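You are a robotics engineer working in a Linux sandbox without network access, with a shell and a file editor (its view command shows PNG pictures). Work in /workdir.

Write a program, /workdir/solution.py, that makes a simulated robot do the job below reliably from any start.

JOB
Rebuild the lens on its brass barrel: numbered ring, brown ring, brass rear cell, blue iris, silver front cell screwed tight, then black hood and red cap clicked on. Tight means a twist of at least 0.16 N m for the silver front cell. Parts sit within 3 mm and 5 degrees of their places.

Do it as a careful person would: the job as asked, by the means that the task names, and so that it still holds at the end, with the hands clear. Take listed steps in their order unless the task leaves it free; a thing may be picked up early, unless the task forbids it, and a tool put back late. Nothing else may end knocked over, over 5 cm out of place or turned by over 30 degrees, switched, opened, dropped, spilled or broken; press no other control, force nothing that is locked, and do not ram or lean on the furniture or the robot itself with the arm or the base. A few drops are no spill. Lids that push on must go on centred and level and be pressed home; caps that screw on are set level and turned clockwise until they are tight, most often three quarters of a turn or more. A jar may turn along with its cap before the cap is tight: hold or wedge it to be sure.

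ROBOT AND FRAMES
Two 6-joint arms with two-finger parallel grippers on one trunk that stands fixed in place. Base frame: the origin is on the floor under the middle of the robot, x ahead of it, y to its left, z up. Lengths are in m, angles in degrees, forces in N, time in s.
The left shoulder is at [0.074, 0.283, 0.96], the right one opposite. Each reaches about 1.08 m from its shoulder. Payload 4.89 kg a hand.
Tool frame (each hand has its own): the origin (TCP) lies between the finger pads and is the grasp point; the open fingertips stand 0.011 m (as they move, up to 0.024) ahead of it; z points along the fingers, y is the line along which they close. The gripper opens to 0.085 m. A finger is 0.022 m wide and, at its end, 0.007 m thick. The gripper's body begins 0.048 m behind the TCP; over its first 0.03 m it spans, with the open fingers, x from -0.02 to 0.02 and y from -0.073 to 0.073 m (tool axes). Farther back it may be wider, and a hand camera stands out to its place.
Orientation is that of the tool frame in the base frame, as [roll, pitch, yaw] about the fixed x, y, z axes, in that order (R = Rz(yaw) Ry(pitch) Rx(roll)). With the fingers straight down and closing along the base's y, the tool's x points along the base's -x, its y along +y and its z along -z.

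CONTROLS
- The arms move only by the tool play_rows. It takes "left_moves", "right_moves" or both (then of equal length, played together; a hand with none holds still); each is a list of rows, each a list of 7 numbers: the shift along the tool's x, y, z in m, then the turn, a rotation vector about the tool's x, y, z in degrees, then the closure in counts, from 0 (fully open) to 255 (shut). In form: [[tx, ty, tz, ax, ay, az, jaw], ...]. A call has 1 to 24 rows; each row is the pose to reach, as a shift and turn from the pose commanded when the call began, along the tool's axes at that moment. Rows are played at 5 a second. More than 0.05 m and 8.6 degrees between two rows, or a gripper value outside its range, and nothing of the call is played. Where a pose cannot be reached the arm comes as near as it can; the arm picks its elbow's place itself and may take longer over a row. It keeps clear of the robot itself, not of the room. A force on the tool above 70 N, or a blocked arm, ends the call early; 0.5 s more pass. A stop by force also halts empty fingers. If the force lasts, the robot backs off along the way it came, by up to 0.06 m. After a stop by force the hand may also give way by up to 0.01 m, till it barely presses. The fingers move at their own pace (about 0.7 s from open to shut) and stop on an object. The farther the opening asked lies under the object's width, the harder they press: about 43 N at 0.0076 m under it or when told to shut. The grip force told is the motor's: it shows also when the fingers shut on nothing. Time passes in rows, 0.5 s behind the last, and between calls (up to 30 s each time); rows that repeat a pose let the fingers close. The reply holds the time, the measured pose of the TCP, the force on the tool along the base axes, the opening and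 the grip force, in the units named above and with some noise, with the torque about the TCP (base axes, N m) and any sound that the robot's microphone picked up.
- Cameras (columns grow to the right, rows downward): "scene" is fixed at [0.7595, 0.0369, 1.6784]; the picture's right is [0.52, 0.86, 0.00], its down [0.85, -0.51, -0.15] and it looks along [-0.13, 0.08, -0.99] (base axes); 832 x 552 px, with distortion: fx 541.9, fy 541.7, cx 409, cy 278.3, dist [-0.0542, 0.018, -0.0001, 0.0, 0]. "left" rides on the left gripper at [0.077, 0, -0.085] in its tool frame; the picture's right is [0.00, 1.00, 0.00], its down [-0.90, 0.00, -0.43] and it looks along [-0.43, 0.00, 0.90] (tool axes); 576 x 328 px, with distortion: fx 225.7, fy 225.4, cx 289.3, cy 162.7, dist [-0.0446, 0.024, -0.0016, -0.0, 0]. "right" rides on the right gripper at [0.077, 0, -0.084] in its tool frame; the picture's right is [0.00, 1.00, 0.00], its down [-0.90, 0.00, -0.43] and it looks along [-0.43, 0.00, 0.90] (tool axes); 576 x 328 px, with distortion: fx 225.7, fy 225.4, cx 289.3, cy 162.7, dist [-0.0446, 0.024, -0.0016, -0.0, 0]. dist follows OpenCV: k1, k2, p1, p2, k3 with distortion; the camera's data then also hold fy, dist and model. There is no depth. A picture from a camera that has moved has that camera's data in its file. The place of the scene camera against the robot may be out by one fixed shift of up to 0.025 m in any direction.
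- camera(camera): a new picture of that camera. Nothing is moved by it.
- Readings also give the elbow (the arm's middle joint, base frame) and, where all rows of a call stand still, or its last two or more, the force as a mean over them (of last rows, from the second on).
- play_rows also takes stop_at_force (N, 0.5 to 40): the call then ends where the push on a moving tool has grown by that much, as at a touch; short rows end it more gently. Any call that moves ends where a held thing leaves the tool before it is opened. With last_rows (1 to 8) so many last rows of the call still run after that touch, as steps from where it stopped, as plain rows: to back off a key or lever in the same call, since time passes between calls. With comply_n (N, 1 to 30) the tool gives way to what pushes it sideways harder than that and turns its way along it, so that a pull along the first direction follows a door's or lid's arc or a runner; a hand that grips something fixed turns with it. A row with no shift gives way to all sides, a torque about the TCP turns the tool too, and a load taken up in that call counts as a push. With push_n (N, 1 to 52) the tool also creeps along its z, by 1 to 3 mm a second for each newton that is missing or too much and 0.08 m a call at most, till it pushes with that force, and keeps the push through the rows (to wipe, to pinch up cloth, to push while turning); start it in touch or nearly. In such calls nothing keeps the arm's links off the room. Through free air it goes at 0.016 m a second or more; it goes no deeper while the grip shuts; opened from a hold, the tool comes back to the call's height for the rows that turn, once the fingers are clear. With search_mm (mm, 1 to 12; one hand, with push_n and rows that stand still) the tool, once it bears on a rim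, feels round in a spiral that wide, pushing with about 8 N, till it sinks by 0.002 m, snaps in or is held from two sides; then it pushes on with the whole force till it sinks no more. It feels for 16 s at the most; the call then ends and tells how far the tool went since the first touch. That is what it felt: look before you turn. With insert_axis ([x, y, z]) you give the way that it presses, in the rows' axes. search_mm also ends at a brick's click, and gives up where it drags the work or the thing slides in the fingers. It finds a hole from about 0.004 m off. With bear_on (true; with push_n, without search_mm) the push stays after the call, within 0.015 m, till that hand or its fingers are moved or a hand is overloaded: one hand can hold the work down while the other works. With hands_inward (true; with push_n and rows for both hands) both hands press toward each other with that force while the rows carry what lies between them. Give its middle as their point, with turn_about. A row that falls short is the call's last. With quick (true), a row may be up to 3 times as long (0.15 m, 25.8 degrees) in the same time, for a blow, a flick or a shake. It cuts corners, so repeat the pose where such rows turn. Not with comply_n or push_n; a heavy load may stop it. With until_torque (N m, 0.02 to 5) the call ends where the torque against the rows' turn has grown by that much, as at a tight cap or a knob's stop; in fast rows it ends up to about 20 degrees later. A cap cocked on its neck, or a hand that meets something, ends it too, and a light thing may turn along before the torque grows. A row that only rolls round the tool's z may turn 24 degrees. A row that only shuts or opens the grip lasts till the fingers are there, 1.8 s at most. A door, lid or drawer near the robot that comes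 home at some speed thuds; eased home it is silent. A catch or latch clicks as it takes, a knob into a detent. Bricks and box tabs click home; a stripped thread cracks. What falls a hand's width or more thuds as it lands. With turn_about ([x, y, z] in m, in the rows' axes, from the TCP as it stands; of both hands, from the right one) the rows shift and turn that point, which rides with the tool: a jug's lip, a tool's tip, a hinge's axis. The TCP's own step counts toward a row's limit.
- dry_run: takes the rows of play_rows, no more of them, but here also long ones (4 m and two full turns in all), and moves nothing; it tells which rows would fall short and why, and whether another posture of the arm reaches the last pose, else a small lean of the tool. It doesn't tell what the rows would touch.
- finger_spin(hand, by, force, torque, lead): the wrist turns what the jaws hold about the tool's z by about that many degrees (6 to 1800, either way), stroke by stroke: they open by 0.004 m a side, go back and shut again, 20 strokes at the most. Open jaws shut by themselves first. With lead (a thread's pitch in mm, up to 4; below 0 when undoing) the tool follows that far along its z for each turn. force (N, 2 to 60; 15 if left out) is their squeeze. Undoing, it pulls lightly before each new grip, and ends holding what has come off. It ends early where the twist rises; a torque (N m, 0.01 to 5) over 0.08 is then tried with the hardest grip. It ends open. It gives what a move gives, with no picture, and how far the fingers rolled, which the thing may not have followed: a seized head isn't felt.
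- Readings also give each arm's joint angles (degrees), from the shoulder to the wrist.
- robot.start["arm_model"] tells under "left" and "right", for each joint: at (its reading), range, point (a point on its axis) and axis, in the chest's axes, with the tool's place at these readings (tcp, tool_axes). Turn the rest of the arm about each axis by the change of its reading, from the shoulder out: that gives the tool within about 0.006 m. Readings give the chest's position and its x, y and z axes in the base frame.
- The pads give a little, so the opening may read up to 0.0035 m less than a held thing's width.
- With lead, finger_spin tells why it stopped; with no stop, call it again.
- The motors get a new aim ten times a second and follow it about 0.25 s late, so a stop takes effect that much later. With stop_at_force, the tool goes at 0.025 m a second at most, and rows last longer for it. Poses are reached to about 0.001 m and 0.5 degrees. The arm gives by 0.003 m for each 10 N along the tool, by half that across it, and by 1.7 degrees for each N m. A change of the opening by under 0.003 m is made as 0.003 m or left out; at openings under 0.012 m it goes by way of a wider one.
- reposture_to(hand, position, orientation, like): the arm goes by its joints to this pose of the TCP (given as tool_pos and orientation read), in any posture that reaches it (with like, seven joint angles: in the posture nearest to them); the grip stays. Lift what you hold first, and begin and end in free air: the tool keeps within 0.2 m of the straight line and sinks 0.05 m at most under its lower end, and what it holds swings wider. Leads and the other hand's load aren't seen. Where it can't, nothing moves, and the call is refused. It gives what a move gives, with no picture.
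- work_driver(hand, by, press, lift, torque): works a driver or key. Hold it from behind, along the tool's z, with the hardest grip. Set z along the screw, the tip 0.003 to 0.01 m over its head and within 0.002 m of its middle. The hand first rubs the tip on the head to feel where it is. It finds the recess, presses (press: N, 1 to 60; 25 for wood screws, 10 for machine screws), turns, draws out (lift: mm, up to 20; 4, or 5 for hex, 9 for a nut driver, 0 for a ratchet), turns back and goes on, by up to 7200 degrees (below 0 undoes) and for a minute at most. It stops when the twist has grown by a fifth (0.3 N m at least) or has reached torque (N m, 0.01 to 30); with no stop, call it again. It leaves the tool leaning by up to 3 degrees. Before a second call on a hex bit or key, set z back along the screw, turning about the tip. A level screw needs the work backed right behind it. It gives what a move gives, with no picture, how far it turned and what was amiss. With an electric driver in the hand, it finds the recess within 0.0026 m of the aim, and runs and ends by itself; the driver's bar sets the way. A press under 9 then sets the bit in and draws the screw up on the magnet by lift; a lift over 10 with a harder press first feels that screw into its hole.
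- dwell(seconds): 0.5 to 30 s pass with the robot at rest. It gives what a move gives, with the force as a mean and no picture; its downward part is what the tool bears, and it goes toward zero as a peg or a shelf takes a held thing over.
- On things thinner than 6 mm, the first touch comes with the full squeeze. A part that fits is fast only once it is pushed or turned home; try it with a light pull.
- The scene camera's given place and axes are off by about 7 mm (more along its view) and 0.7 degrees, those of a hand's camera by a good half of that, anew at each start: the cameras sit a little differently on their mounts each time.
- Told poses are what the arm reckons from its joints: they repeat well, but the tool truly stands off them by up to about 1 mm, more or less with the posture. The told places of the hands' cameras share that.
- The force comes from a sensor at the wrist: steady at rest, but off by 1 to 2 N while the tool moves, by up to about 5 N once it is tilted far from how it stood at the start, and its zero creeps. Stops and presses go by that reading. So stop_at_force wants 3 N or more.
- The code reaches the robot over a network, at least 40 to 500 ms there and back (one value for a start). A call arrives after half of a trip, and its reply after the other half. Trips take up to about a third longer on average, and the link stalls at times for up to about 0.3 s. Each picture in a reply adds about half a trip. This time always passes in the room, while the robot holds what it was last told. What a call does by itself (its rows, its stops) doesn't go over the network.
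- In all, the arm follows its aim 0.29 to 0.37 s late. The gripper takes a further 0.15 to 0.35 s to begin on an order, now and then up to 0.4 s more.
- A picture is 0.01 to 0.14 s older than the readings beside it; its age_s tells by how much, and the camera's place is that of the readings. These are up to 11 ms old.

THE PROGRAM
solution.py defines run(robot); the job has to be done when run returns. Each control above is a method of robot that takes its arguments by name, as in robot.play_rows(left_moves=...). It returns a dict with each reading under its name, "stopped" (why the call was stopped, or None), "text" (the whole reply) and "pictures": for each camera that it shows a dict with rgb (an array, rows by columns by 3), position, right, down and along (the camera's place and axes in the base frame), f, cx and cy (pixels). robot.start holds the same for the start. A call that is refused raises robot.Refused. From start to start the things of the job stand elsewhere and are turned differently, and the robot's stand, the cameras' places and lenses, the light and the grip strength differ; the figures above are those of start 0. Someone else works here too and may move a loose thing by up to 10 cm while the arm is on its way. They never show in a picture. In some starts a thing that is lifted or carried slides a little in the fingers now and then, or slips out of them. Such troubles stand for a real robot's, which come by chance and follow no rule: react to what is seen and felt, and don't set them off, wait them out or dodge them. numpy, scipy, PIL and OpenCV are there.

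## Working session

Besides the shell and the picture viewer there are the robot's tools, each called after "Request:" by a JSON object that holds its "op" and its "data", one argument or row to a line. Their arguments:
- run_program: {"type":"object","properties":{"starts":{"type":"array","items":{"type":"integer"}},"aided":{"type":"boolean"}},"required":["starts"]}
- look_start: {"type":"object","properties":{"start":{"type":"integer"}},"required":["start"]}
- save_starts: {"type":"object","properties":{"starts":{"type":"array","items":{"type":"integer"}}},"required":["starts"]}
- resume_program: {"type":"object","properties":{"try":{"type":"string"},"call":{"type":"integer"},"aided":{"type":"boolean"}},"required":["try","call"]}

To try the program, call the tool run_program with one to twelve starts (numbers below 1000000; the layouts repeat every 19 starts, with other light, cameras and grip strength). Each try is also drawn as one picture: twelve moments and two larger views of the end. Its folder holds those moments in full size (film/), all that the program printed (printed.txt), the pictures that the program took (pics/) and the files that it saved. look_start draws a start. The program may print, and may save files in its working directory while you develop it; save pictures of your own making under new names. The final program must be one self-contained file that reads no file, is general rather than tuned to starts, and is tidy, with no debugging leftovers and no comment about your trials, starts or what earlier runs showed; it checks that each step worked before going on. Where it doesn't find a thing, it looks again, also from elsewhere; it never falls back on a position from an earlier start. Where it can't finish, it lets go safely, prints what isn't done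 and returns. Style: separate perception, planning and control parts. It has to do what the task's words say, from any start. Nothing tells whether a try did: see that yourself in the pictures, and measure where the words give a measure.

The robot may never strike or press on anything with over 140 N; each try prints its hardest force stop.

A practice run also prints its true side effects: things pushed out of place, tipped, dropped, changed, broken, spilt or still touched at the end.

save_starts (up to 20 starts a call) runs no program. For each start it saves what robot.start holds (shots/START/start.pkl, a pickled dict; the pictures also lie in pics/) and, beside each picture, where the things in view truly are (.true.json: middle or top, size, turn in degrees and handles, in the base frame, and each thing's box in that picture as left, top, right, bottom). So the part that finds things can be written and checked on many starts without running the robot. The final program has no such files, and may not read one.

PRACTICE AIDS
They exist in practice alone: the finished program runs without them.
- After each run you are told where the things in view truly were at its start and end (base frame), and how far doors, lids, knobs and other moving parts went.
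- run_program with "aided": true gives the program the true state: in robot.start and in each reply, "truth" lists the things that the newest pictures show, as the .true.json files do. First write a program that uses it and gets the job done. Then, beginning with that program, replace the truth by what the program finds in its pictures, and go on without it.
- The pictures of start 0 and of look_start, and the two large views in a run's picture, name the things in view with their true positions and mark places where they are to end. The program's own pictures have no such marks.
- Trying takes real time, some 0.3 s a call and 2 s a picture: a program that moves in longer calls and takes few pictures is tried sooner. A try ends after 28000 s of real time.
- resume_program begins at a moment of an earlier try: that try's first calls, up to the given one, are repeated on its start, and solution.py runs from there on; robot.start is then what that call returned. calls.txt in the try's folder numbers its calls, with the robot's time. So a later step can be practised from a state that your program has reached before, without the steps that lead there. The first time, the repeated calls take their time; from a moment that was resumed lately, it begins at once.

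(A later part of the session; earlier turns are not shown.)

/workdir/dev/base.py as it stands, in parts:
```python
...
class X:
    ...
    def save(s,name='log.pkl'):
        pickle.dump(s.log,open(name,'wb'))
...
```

View /workdir/pics/stack018.png

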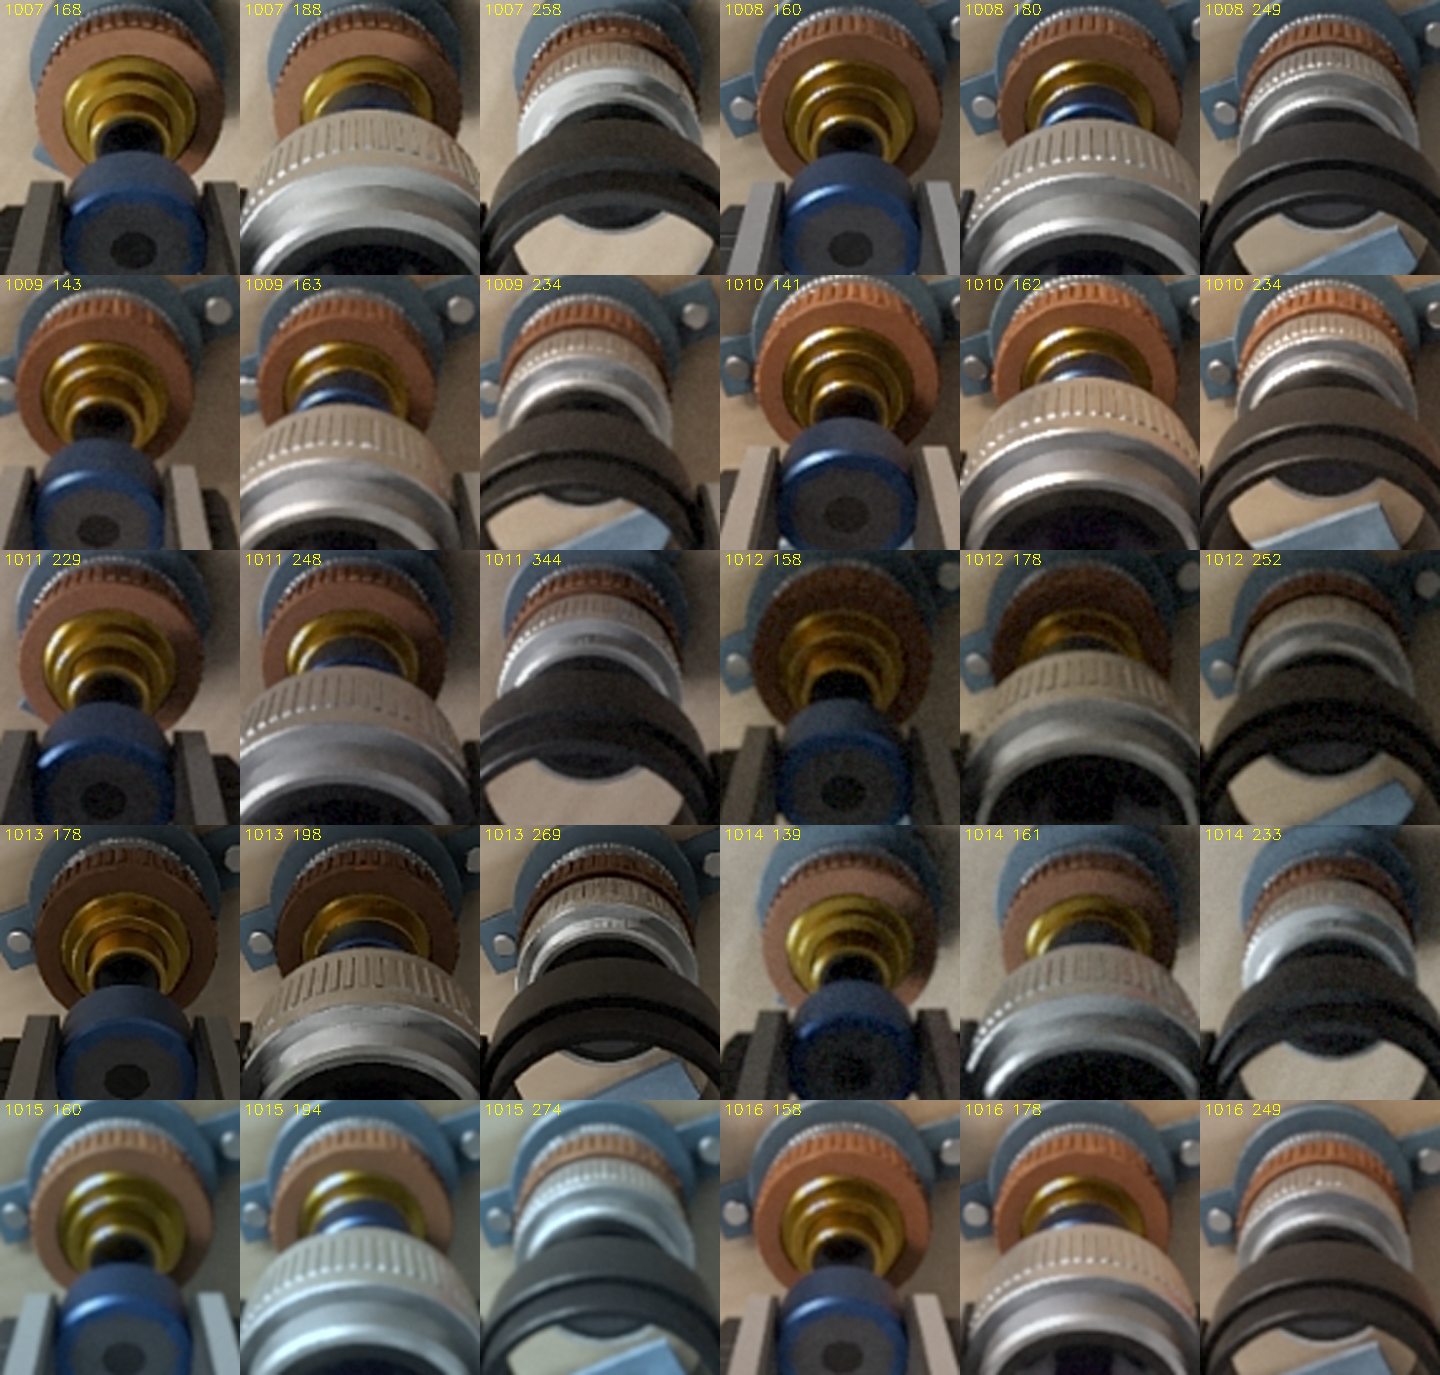

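Request:
{"op": "run_program", "data": {
  "starts": [2024,2025,2026,2027,2028,2029,2030,2031,2032,5009]
}}

```text
start 2024: the program ran to its end; ended at 616 s after 271 calls; force stops 0; side effects: none; picture: runs/019_start2024/film.png
truly, at the start (base frame, m): numbered aperture ring middle [0.709, -0.063, 0.746], turned -57.0 degrees; brown focus ring middle [0.872, -0.034, 0.75], turned -35.0 degrees; brass rear cell middle [0.939, -0.13, 0.749], turned -14.0 degrees; blue iris middle [0.637, 0.034, 0.747], turned 39.0 degrees; silver front cell middle [0.635, 0.173, 0.755], turned 12.0 degrees; short black hood middle [0.839, -0.14, 0.752], turned -58.0 degrees; red slip cap middle [0.756, 0.127, 0.746], turned -15.0 degrees; drying dish middle [0.799, 0.262, 0.761], turned -45.0 degrees; silica gel jar lid middle [0.926, 0.403, 0.84], turned -30.0 degrees; silica gel jar middle [0.926, 0.403, 0.792], turned -30.0 degrees
truly, at the end (base frame, m): numbered aperture ring middle [0.785, 0.043, 0.766], turned -30.0 degrees; brown focus ring middle [0.785, 0.042, 0.782], turned -117.0 degrees; silver front cell middle [0.785, 0.042, 0.807], turned 10.0 degrees; short black hood middle [0.785, 0.042, 0.827], turned -20.0 degrees; red slip cap middle [0.785, 0.042, 0.836], turned 61.0 degrees
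truly, parts that move: grey filter case lid turns from 0 (shut) to 125 (open) degrees: -0 at the start, -0 to -0 on the way, -0 at the end
The lens is rebuilt.

start 2025: the program ran to its end; ended at 587 s after 236 calls; force stops 0; side effects: none; picture: runs/019_start2025/film.png
truly, at the start (base frame, m): numbered aperture ring middle [0.582, -0.042, 0.746], turned -131.0 degrees; brown focus ring middle [0.822, -0.138, 0.75], turned -42.0 degrees; brass rear cell middle [0.807, -0.221, 0.749], turned -175.0 degrees; blue iris middle [0.544, 0.019, 0.747], turned -22.0 degrees; silver front cell middle [0.604, 0.153, 0.755], turned -34.0 degrees; short black hood middle [0.646, -0.136, 0.752], turned -20.0 degrees; red slip cap middle [0.643, 0.081, 0.746], turned 133.0 degrees; drying dish middle [0.728, 0.191, 0.761], turned -45.0 degrees; silica gel jar lid middle [0.856, 0.332, 0.84], turned -30.0 degrees; silica gel jar middle [0.856, 0.332, 0.792], turned -30.0 degrees; lens cloth middle [0.896, 0.044, 0.743], its own corners [[0.77, 0.031, 0.744], [0.908, -0.081, 0.743], [1.022, 0.057, 0.745], [0.883, 0.171, 0.743]], 100% lying open; lens cleaner pump head middle [1.047, 0.17, 0.875], slid to -0.0 (shut 0.0, open 0.005)
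truly, at the end (base frame, m): numbered aperture ring middle [0.714, -0.029, 0.766], turned -96.0 degrees; brown focus ring middle [0.714, -0.028, 0.782], turned -82.0 degrees; silver front cell middle [0.714, -0.028, 0.807], turned -79.0 degrees; short black hood middle [0.714, -0.028, 0.827], turned -14.0 degrees; red slip cap middle [0.714, -0.028, 0.836], turned 139.0 degrees; silica gel jar lid middle [0.856, 0.332, 0.84], turned -30.0 degrees
truly, parts that move: lens cleaner pump head slides from 0 (shut) to 5 (open) mm: -0 at the start, -0 to -0 on the way, -0 at the end; grey filter case lid turns from 0 (shut) to 125 (open) degrees: -0 at the start, -0 to -0 on the way, -0 at the end
The lens is rebuilt.

start 2026: the program ran to its end; ended at 601 s after 245 calls; force stops 0; side effects: none; picture: runs/019_start2026/film.png
truly, at the start (base frame, m): numbered aperture ring middle [0.556, -0.059, 0.746], turned -28.0 degrees; brown focus ring middle [0.676, -0.082, 0.75], turned 57.0 degrees; brass rear cell middle [0.827, -0.149, 0.749], turned -33.0 degrees; blue iris middle [0.516, 0.063, 0.747], turned 113.0 degrees; silver front cell middle [0.599, 0.137, 0.755], turned -44.0 degrees; short black hood middle [0.722, -0.154, 0.752], turned -49.0 degrees; red slip cap middle [0.623, 0.032, 0.746], turned -82.0 degrees; silica gel jar lid middle [0.855, 0.333, 0.84], turned -30.0 degrees; silica gel jar middle [0.855, 0.333, 0.792], turned -30.0 degrees; drying dish middle [0.728, 0.191, 0.761], turned -45.0 degrees; lens cleaner pump head middle [1.046, 0.17, 0.875], slid to -0.0 (shut 0.0, open 0.005); lens cloth middle [0.896, 0.045, 0.743], its own corners [[0.77, 0.031, 0.744], [0.908, -0.081, 0.743], [1.022, 0.058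, 0.745], [0.883, 0.171, 0.743]], 100% lying open; lens cleaner spray middle [1.046, 0.17, 0.801], turned -45.0 degrees; bench scale tare button middle [1.056, 0.378, 0.759], slid to -0.0 (shut 0.0, open 0.002)
truly, at the end (base frame, m): numbered aperture ring middle [0.714, -0.028, 0.766], turned -82.0 degrees; brown focus ring middle [0.715, -0.028, 0.782], turned 3.0 degrees; brass rear cell middle [0.714, -0.028, 0.801], turned -87.0 degrees; silver front cell middle [0.714, -0.028, 0.807], turned -46.0 degrees; short black hood middle [0.714, -0.028, 0.827], turned -84.0 degrees; red slip cap middle [0.714, -0.028, 0.836], turned -61.0 degrees; silica gel jar lid middle [0.855, 0.333, 0.84], turned -30.0 degrees
truly, parts that move: lens cleaner pump head slides from 0 (shut) to 5 (open) mm: -0 at the start, -0 to -0 on the way, -0 at the end; bench scale tare button slides from 0 (shut) to 2 (open) mm: -0 at the start, -0 to -0 on the way, -0 at the end; grey filter case lid turns from 0 (shut) to 125 (open) degrees: -0 at the start, -0 to -0 on the way, -0 at the end
numbered ring: it is no longer where it was seen
The lens is rebuilt.

start 2027: the program ran to its end; ended at 533 s after 253 calls; force stops 0; side effects: none; picture: runs/019_start2027/film.png
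truly, at the start (base frame, m): numbered aperture ring middle [0.53, 0.012, 0.746], turned -76.0 degrees; brown focus ring middle [0.768, -0.028, 0.75], turned -40.0 degrees; brass rear cell middle [0.762, -0.121, 0.749], turned -60.0 degrees; blue iris middle [0.45, 0.116, 0.747], turned -137.0 degrees; silver front cell middle [0.5, 0.182, 0.755], turned -123.0 degrees; short black hood middle [0.614, -0.099, 0.752], turned 21.0 degrees; red slip cap middle [0.607, 0.141, 0.746], turned -17.0 degrees; silica gel jar lid middle [0.785, 0.403, 0.84], turned -30.0 degrees; drying dish middle [0.658, 0.262, 0.761], turned -45.0 degrees; silica gel jar middle [0.785, 0.403, 0.792], turned -30.0 degrees; lens cleaner pump head middle [0.976, 0.24, 0.875], slid to -0.0 (shut 0.0, open 0.005); lens cloth middle [0.825, 0.115, 0.743], its own corners [[0.699, 0.102, 0.744], [0.838, -0.011, 0.743], [0.951, 0.128, 0.745], [0.812, 0.242, 0.743]], 100% lying open
truly, at the end (base frame, m): numbered aperture ring middle [0.644, 0.043, 0.766], turned -54.0 degrees; brown focus ring middle [0.643, 0.042, 0.782], turned -123.0 degrees; brass rear cell middle [0.643, 0.043, 0.801], turned -98.0 degrees; silver front cell middle [0.643, 0.042, 0.807], turned -177.0 degrees; short black hood middle [0.643, 0.042, 0.827], turned 63.0 degrees; red slip cap middle [0.643, 0.042, 0.836], turned 41.0 degrees; silica gel jar lid middle [0.785, 0.403, 0.84], turned -30.0 degrees; drying dish middle [0.658, 0.262, 0.761], turned -45.0 degrees; silica gel jar middle [0.785, 0.403, 0.792], turned -30.0 degrees
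truly, parts that move: lens cleaner pump head slides from 0 (shut) to 5 (open) mm: -0 at the start, -0 to -0 on the way, -0 at the end; grey filter case lid turns from 0 (shut) to 125 (open) degrees: -0 at the start, -0 to -0 on the way, -0 at the end; wide-angle lens focus switch slides from 0 (shut) to 5 (open) mm: 0 at the start, 0 to 0 on the way, 0 at the end
brass rear cell: it is no longer where it was seen
The lens is rebuilt.

start 2028: the program ran to its end; ended at 603 s after 240 calls; force stops 0; side effects: none; picture: runs/019_start2028/film.png
truly, at the start (base frame, m): numbered aperture ring middle [0.587, -0.06, 0.746], turned -69.0 degrees; brown focus ring middle [0.835, -0.13, 0.75], turned -73.0 degrees; brass rear cell middle [0.823, -0.301, 0.749], turned -24.0 degrees; blue iris middle [0.474, -0.013, 0.747], turned -44.0 degrees; silver front cell middle [0.57, 0.119, 0.755], turned -41.0 degrees; short black hood middle [0.673, -0.108, 0.752], turned -117.0 degrees; red slip cap middle [0.657, 0.064, 0.746], turned -127.0 degrees; drying dish middle [0.728, 0.191, 0.761], turned -45.0 degrees; silica gel jar lid middle [0.855, 0.333, 0.84], turned -30.0 degrees; silica gel jar middle [0.855, 0.333, 0.792], turned -30.0 degrees
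truly, at the end (base frame, m): numbered aperture ring middle [0.714, -0.028, 0.766], turned -34.0 degrees; brown focus ring middle [0.714, -0.028, 0.782], turned -38.0 degrees; silver front cell middle [0.714, -0.028, 0.807], turned -43.0 degrees; short black hood middle [0.714, -0.028, 0.827], turned -172.0 degrees; red slip cap middle [0.714, -0.028, 0.836], turned -91.0 degrees; silica gel jar lid middle [0.855, 0.333, 0.84], turned -30.0 degrees
truly, parts that move: lens cleaner pump head slides from 0 (shut) to 5 (open) mm: -0 at the start, -0 to -0 on the way, -0 at the end; grey filter case lid turns from 0 (shut) to 125 (open) degrees: -0 at the start, -0 to -0 on the way, -0 at the end
The lens is rebuilt.

start 2029: the program ran to its end; ended at 495 s after 238 calls; force stops 0; side effects: none; picture: runs/019_start2029/film.png
truly, at the start (base frame, m): numbered aperture ring middle [0.616, 0.105, 0.746], turned -101.0 degrees; brown focus ring middle [0.781, -0.124, 0.75], turned -123.0 degrees; brass rear cell middle [0.584, -0.176, 0.749], turned -64.0 degrees; blue iris middle [0.665, 0.191, 0.747], turned -87.0 degrees; silver front cell middle [0.741, 0.206, 0.755], turned 54.0 degrees; short black hood middle [0.666, -0.12, 0.752], turned 24.0 degrees; red slip cap middle [0.7, 0.121, 0.746], turned 9.0 degrees
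truly, at the end (base frame, m): numbered aperture ring middle [0.735, 0.025, 0.766], turned -122.0 degrees; brown focus ring middle [0.735, 0.025, 0.782], turned -114.0 degrees; silver front cell middle [0.735, 0.025, 0.807], turned 10.0 degrees; short black hood middle [0.735, 0.025, 0.827], turned 49.0 degrees; red slip cap middle [0.735, 0.025, 0.836], turned 18.0 degrees
truly, parts that move: lens cleaner pump head slides from 0 (shut) to 5 (open) mm: -0 at the start, -0 to -0 on the way, -0 at the end; grey filter case lid turns from 0 (shut) to 125 (open) degrees: -0 at the start, -0 to -0 on the way, -0 at the end
The lens is rebuilt.

start 2030: the program ran to its end; ended at 692 s after 277 calls; force stops 0; side effects: none; picture: runs/019_start2030/film.png
truly, at the start (base frame, m): numbered aperture ring middle [0.713, -0.059, 0.746], turned -77.0 degrees; brown focus ring middle [0.942, -0.066, 0.75], turned 138.0 degrees; brass rear cell middle [0.836, -0.225, 0.749], turned 160.0 degrees; blue iris middle [0.585, 0.042, 0.747], turned -36.0 degrees; silver front cell middle [0.637, 0.183, 0.755], turned -25.0 degrees; short black hood middle [0.805, -0.142, 0.752], turned -40.0 degrees; red slip cap middle [0.751, 0.147, 0.746], turned -54.0 degrees
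truly, at the end (base frame, m): numbered aperture ring middle [0.785, 0.043, 0.766], turned -35.0 degrees; brown focus ring middle [0.785, 0.043, 0.782], turned 99.0 degrees; brass rear cell middle [0.785, 0.043, 0.801], turned 109.0 degrees; silver front cell middle [0.785, 0.043, 0.807], turned -25.0 degrees; short black hood middle [0.785, 0.043, 0.827], turned -1.0 degrees; red slip cap middle [0.785, 0.043, 0.836], turned 0.0 degrees
truly, parts that move: grey filter case lid turns from 0 (shut) to 125 (open) degrees: -0 at the start, -0 to -0 on the way, -0 at the end
brown ring: it is no longer where it was seen
The lens is rebuilt.

start 2031: the program ran to its end; ended at 523 s after 237 calls; force stops 0; side effects: none; picture: runs/019_start2031/film.png
truly, at the start (base frame, m): numbered aperture ring middle [0.697, -0.012, 0.746], turned -100.0 degrees; brown focus ring middle [0.825, -0.149, 0.75], turned -110.0 degrees; brass rear cell middle [0.836, -0.221, 0.749], turned -71.0 degrees; blue iris middle [0.701, 0.135, 0.747], turned -76.0 degrees; silver front cell middle [0.836, 0.173, 0.755], turned -109.0 degrees; short black hood middle [0.67, -0.141, 0.752], turned 14.0 degrees; red slip cap middle [0.788, 0.085, 0.746], turned -111.0 degrees
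truly, at the end (base frame, m): numbered aperture ring middle [0.785, -0.025, 0.766], turned -96.0 degrees; brown focus ring middle [0.785, -0.025, 0.782], turned -135.0 degrees; silver front cell middle [0.785, -0.025, 0.807], turned -154.0 degrees; short black hood middle [0.785, -0.025, 0.827], turned 54.0 degrees; red slip cap middle [0.785, -0.025, 0.836], turned -74.0 degrees
truly, parts that move: lens cleaner pump head slides from 0 (shut) to 5 (open) mm: -0 at the start, -0 to -0 on the way, -0 at the end; grey filter case lid turns from 0 (shut) to 125 (open) degrees: -0 at the start, -0 to -0 on the way, -0 at the end
The lens is rebuilt.

start 2032: the program ran to its end; ended at 724 s after 295 calls; force stops 0; side effects: none; picture: runs/019_start2032/film.png
truly, at the start (base frame, m): numbered aperture ring middle [0.718, 0.119, 0.746], turned -71.0 degrees; brown focus ring middle [0.78, 0.01, 0.75], turned 150.0 degrees; brass rear cell middle [0.847, -0.082, 0.749], turned -148.0 degrees; blue iris middle [0.612, 0.139, 0.747], turned -58.0 degrees; silver front cell middle [0.728, 0.247, 0.755], turned -36.0 degrees; short black hood middle [0.967, 0.035, 0.752], turned -66.0 degrees; red slip cap middle [0.8, 0.203, 0.746], turned 36.0 degrees
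truly, at the end (base frame, m): numbered aperture ring middle [0.856, 0.113, 0.766], turned -39.0 degrees; brown focus ring middle [0.856, 0.113, 0.782], turned 167.0 degrees; silver front cell middle [0.856, 0.113, 0.807], turned -116.0 degrees; short black hood middle [0.856, 0.113, 0.827], turned 178.0 degrees; red slip cap middle [0.856, 0.113, 0.836], turned 39.0 degrees
silver front cell: it is no longer where it was seen
The lens is rebuilt.

start 5009: the program ran to its end; ended at 558 s after 246 calls; force stops 0; side effects: none; picture: runs/019_start5009/film.png
truly, at the start (base frame, m): numbered aperture ring middle [0.556, -0.059, 0.746], turned -28.0 degrees; brown focus ring middle [0.676, -0.082, 0.75], turned 57.0 degrees; brass rear cell middle [0.826, -0.149, 0.749], turned -33.0 degrees; blue iris middle [0.516, 0.063, 0.747], turned 113.0 degrees; silver front cell middle [0.599, 0.137, 0.755], turned -44.0 degrees; short black hood middle [0.722, -0.155, 0.752], turned -49.0 degrees; red slip cap middle [0.623, 0.032, 0.746], turned -82.0 degrees; drying dish middle [0.728, 0.191, 0.761], turned -45.0 degrees; silica gel jar lid middle [0.856, 0.332, 0.84], turned -30.0 degrees; silica gel jar middle [0.856, 0.332, 0.792], turned -30.0 degrees
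truly, at the end (base frame, m): numbered aperture ring middle [0.715, -0.028, 0.766], turned -22.0 degrees; brown focus ring middle [0.715, -0.028, 0.782], turned 2.0 degrees; brass rear cell middle [0.714, -0.028, 0.801], turned -57.0 degrees; silver front cell middle [0.714, -0.028, 0.807], turned -45.0 degrees; short black hood middle [0.714, -0.028, 0.827], turned 6.0 degrees; red slip cap middle [0.714, -0.028, 0.836], turned -76.0 degrees; silica gel jar lid middle [0.856, 0.332, 0.84], turned -30.0 degrees
truly, parts that move: lens cleaner pump head slides from 0 (shut) to 5 (open) mm: -0 at the start, -0 to -0 on the way, -0 at the end; grey filter case lid turns from 0 (shut) to 125 (open) degrees: -0 at the start, -0 to -0 on the way, -0 at the end
blue iris: it is no longer where it was seen
The lens is rebuilt.
```

```bash
cd /workdir && cmp solution.py runs/019_start5009/solution.py && cmp solution.py runs/018_start1007/solution.py && echo "solution.py is the tried one"
python3 dev/stack_pics.py pics/stack019.png 019_start2024,.785,.042 019_start2025,.714,-.028 019_start2026,.714,-.028 019_start2027,.643,.042 019_start2028,.714,-.028 019_start2029,.735,.025 019_start2030,.785,.043 019_start2031,.785,-.025 019_start2032,.856,.113 019_start5009,.714,-.028
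python3 - <<'P'
import glob
from PIL import Image, ImageDraw
runs=sorted(glob.glob('/workdir/runs/018_*')+glob.glob('/workdir/runs/019_*'))
W,H=400,265
sheet=Image.new('RGB',(W*4,H*5))
for i,r in enumerate(runs):
    im=Image.open(sorted(glob.glob(r+'/film/*.png'))[-1]).convert('RGB').resize((W,H),Image.LANCZOS).point(lambda v:255*(v/255)**0.75)
    ImageDraw.Draw(im).text((3,3),r[-4:],fill=(255,255,0))
    sheet.paste(im,(i%4*W,i//4*H))
sheet.save('/workdir/pics/ends018_019.png')
P
grep -H . runs/018_*/printed.txt runs/019_*/printed.txt | grep -v "is rebuilt"; rm -rf __pycache__
```

```text
solution.py is the tried one
runs/018_start1008/printed.txt:numbered ring: it is no longer where it was seen
runs/018_start1011/printed.txt:brass rear cell: it slipped out of the fingers
runs/018_start1011/printed.txt:brass rear cell: it slipped out of the fingers
runs/018_start1012/printed.txt:brown ring: it slipped out of the fingers
runs/018_start1013/printed.txt:numbered ring: it is no longer where it was seen
runs/018_start1013/printed.txt:blue iris: it slipped out of the fingers
runs/018_start1015/printed.txt:brown ring: it is no longer where it was seen
runs/018_start1016/printed.txt:numbered ring: it is no longer where it was seen
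runs/019_start2026/printed.txt:numbered ring: it is no longer where it was seen
runs/019_start2027/printed.txt:brass rear cell: it is no longer where it was seen
runs/019_start2030/printed.txt:brown ring: it is no longer where it was seen
runs/019_start2032/printed.txt:silver front cell: it is no longer where it was seen
runs/019_start5009/printed.txt:blue iris: it is no longer where it was seen
```

View /workdir/pics/stack019.png

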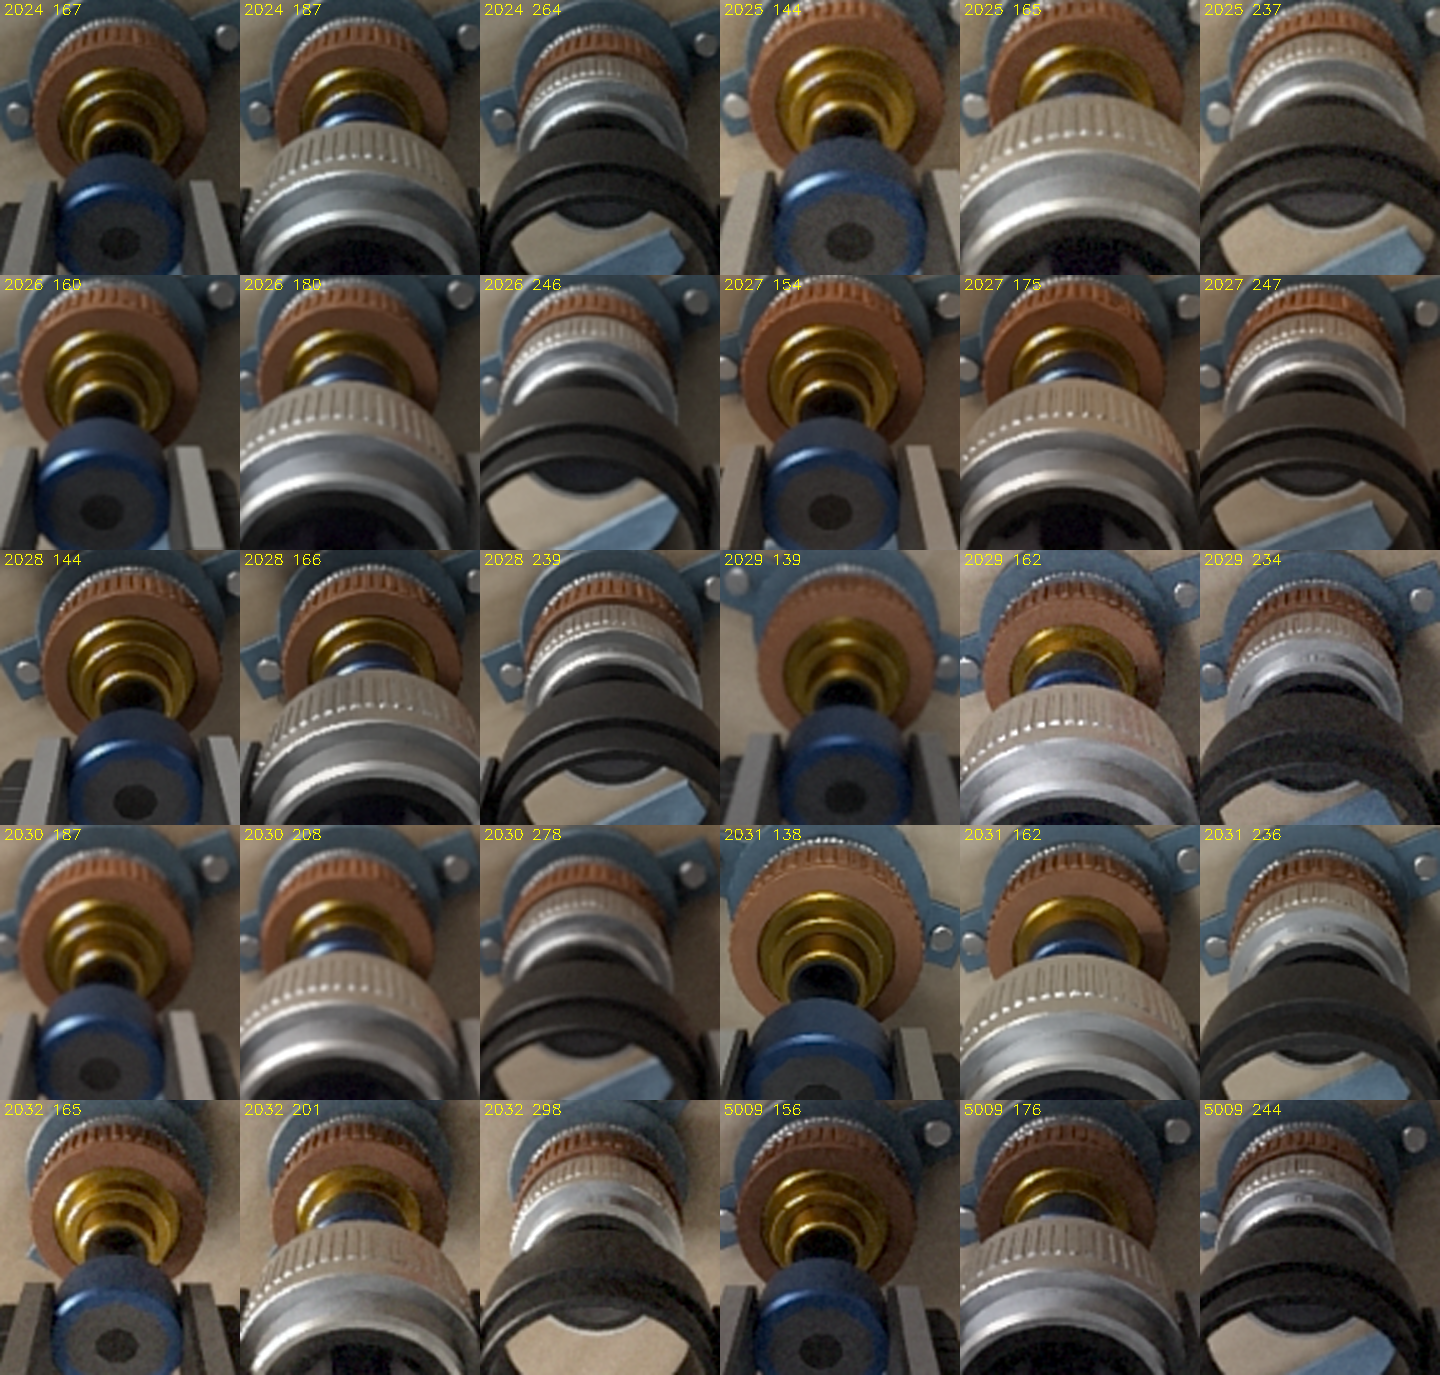

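View /workdir/pics/ends018_019.png

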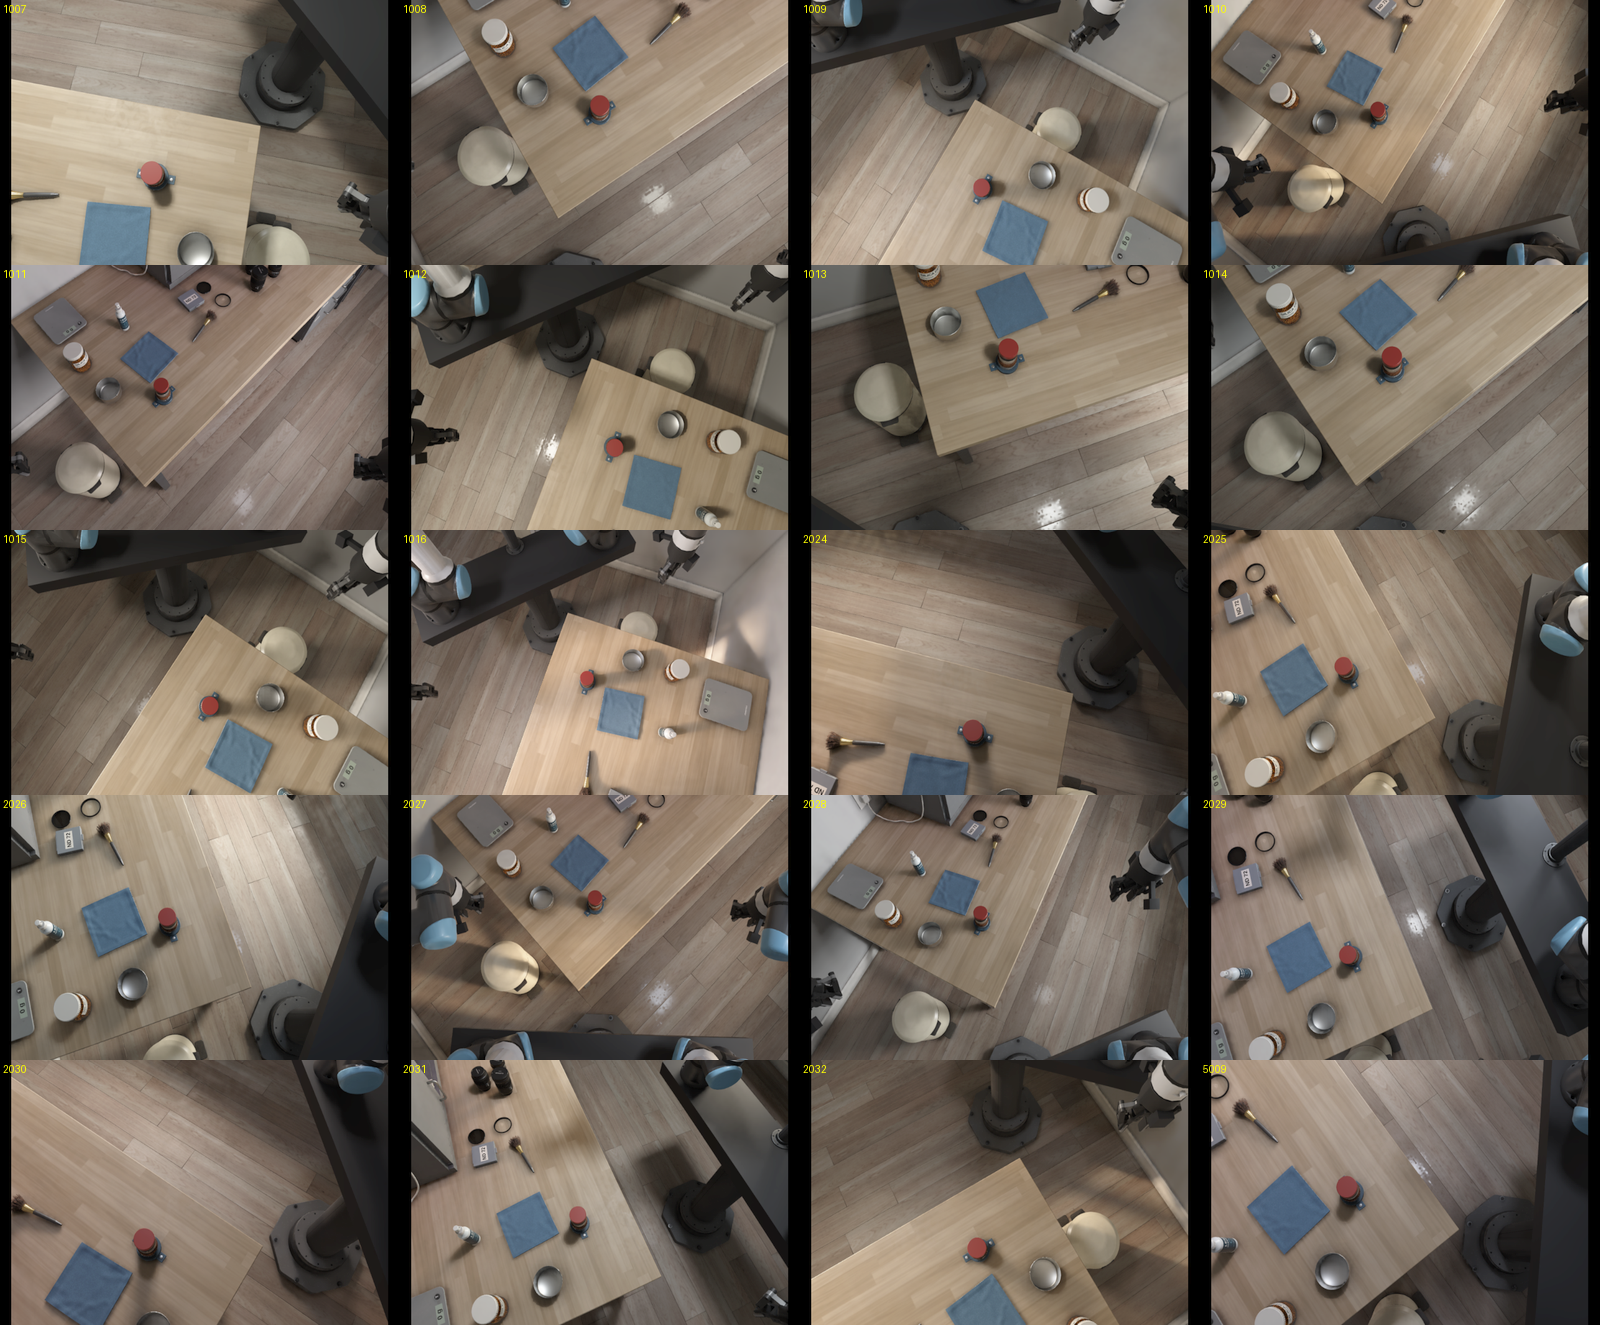

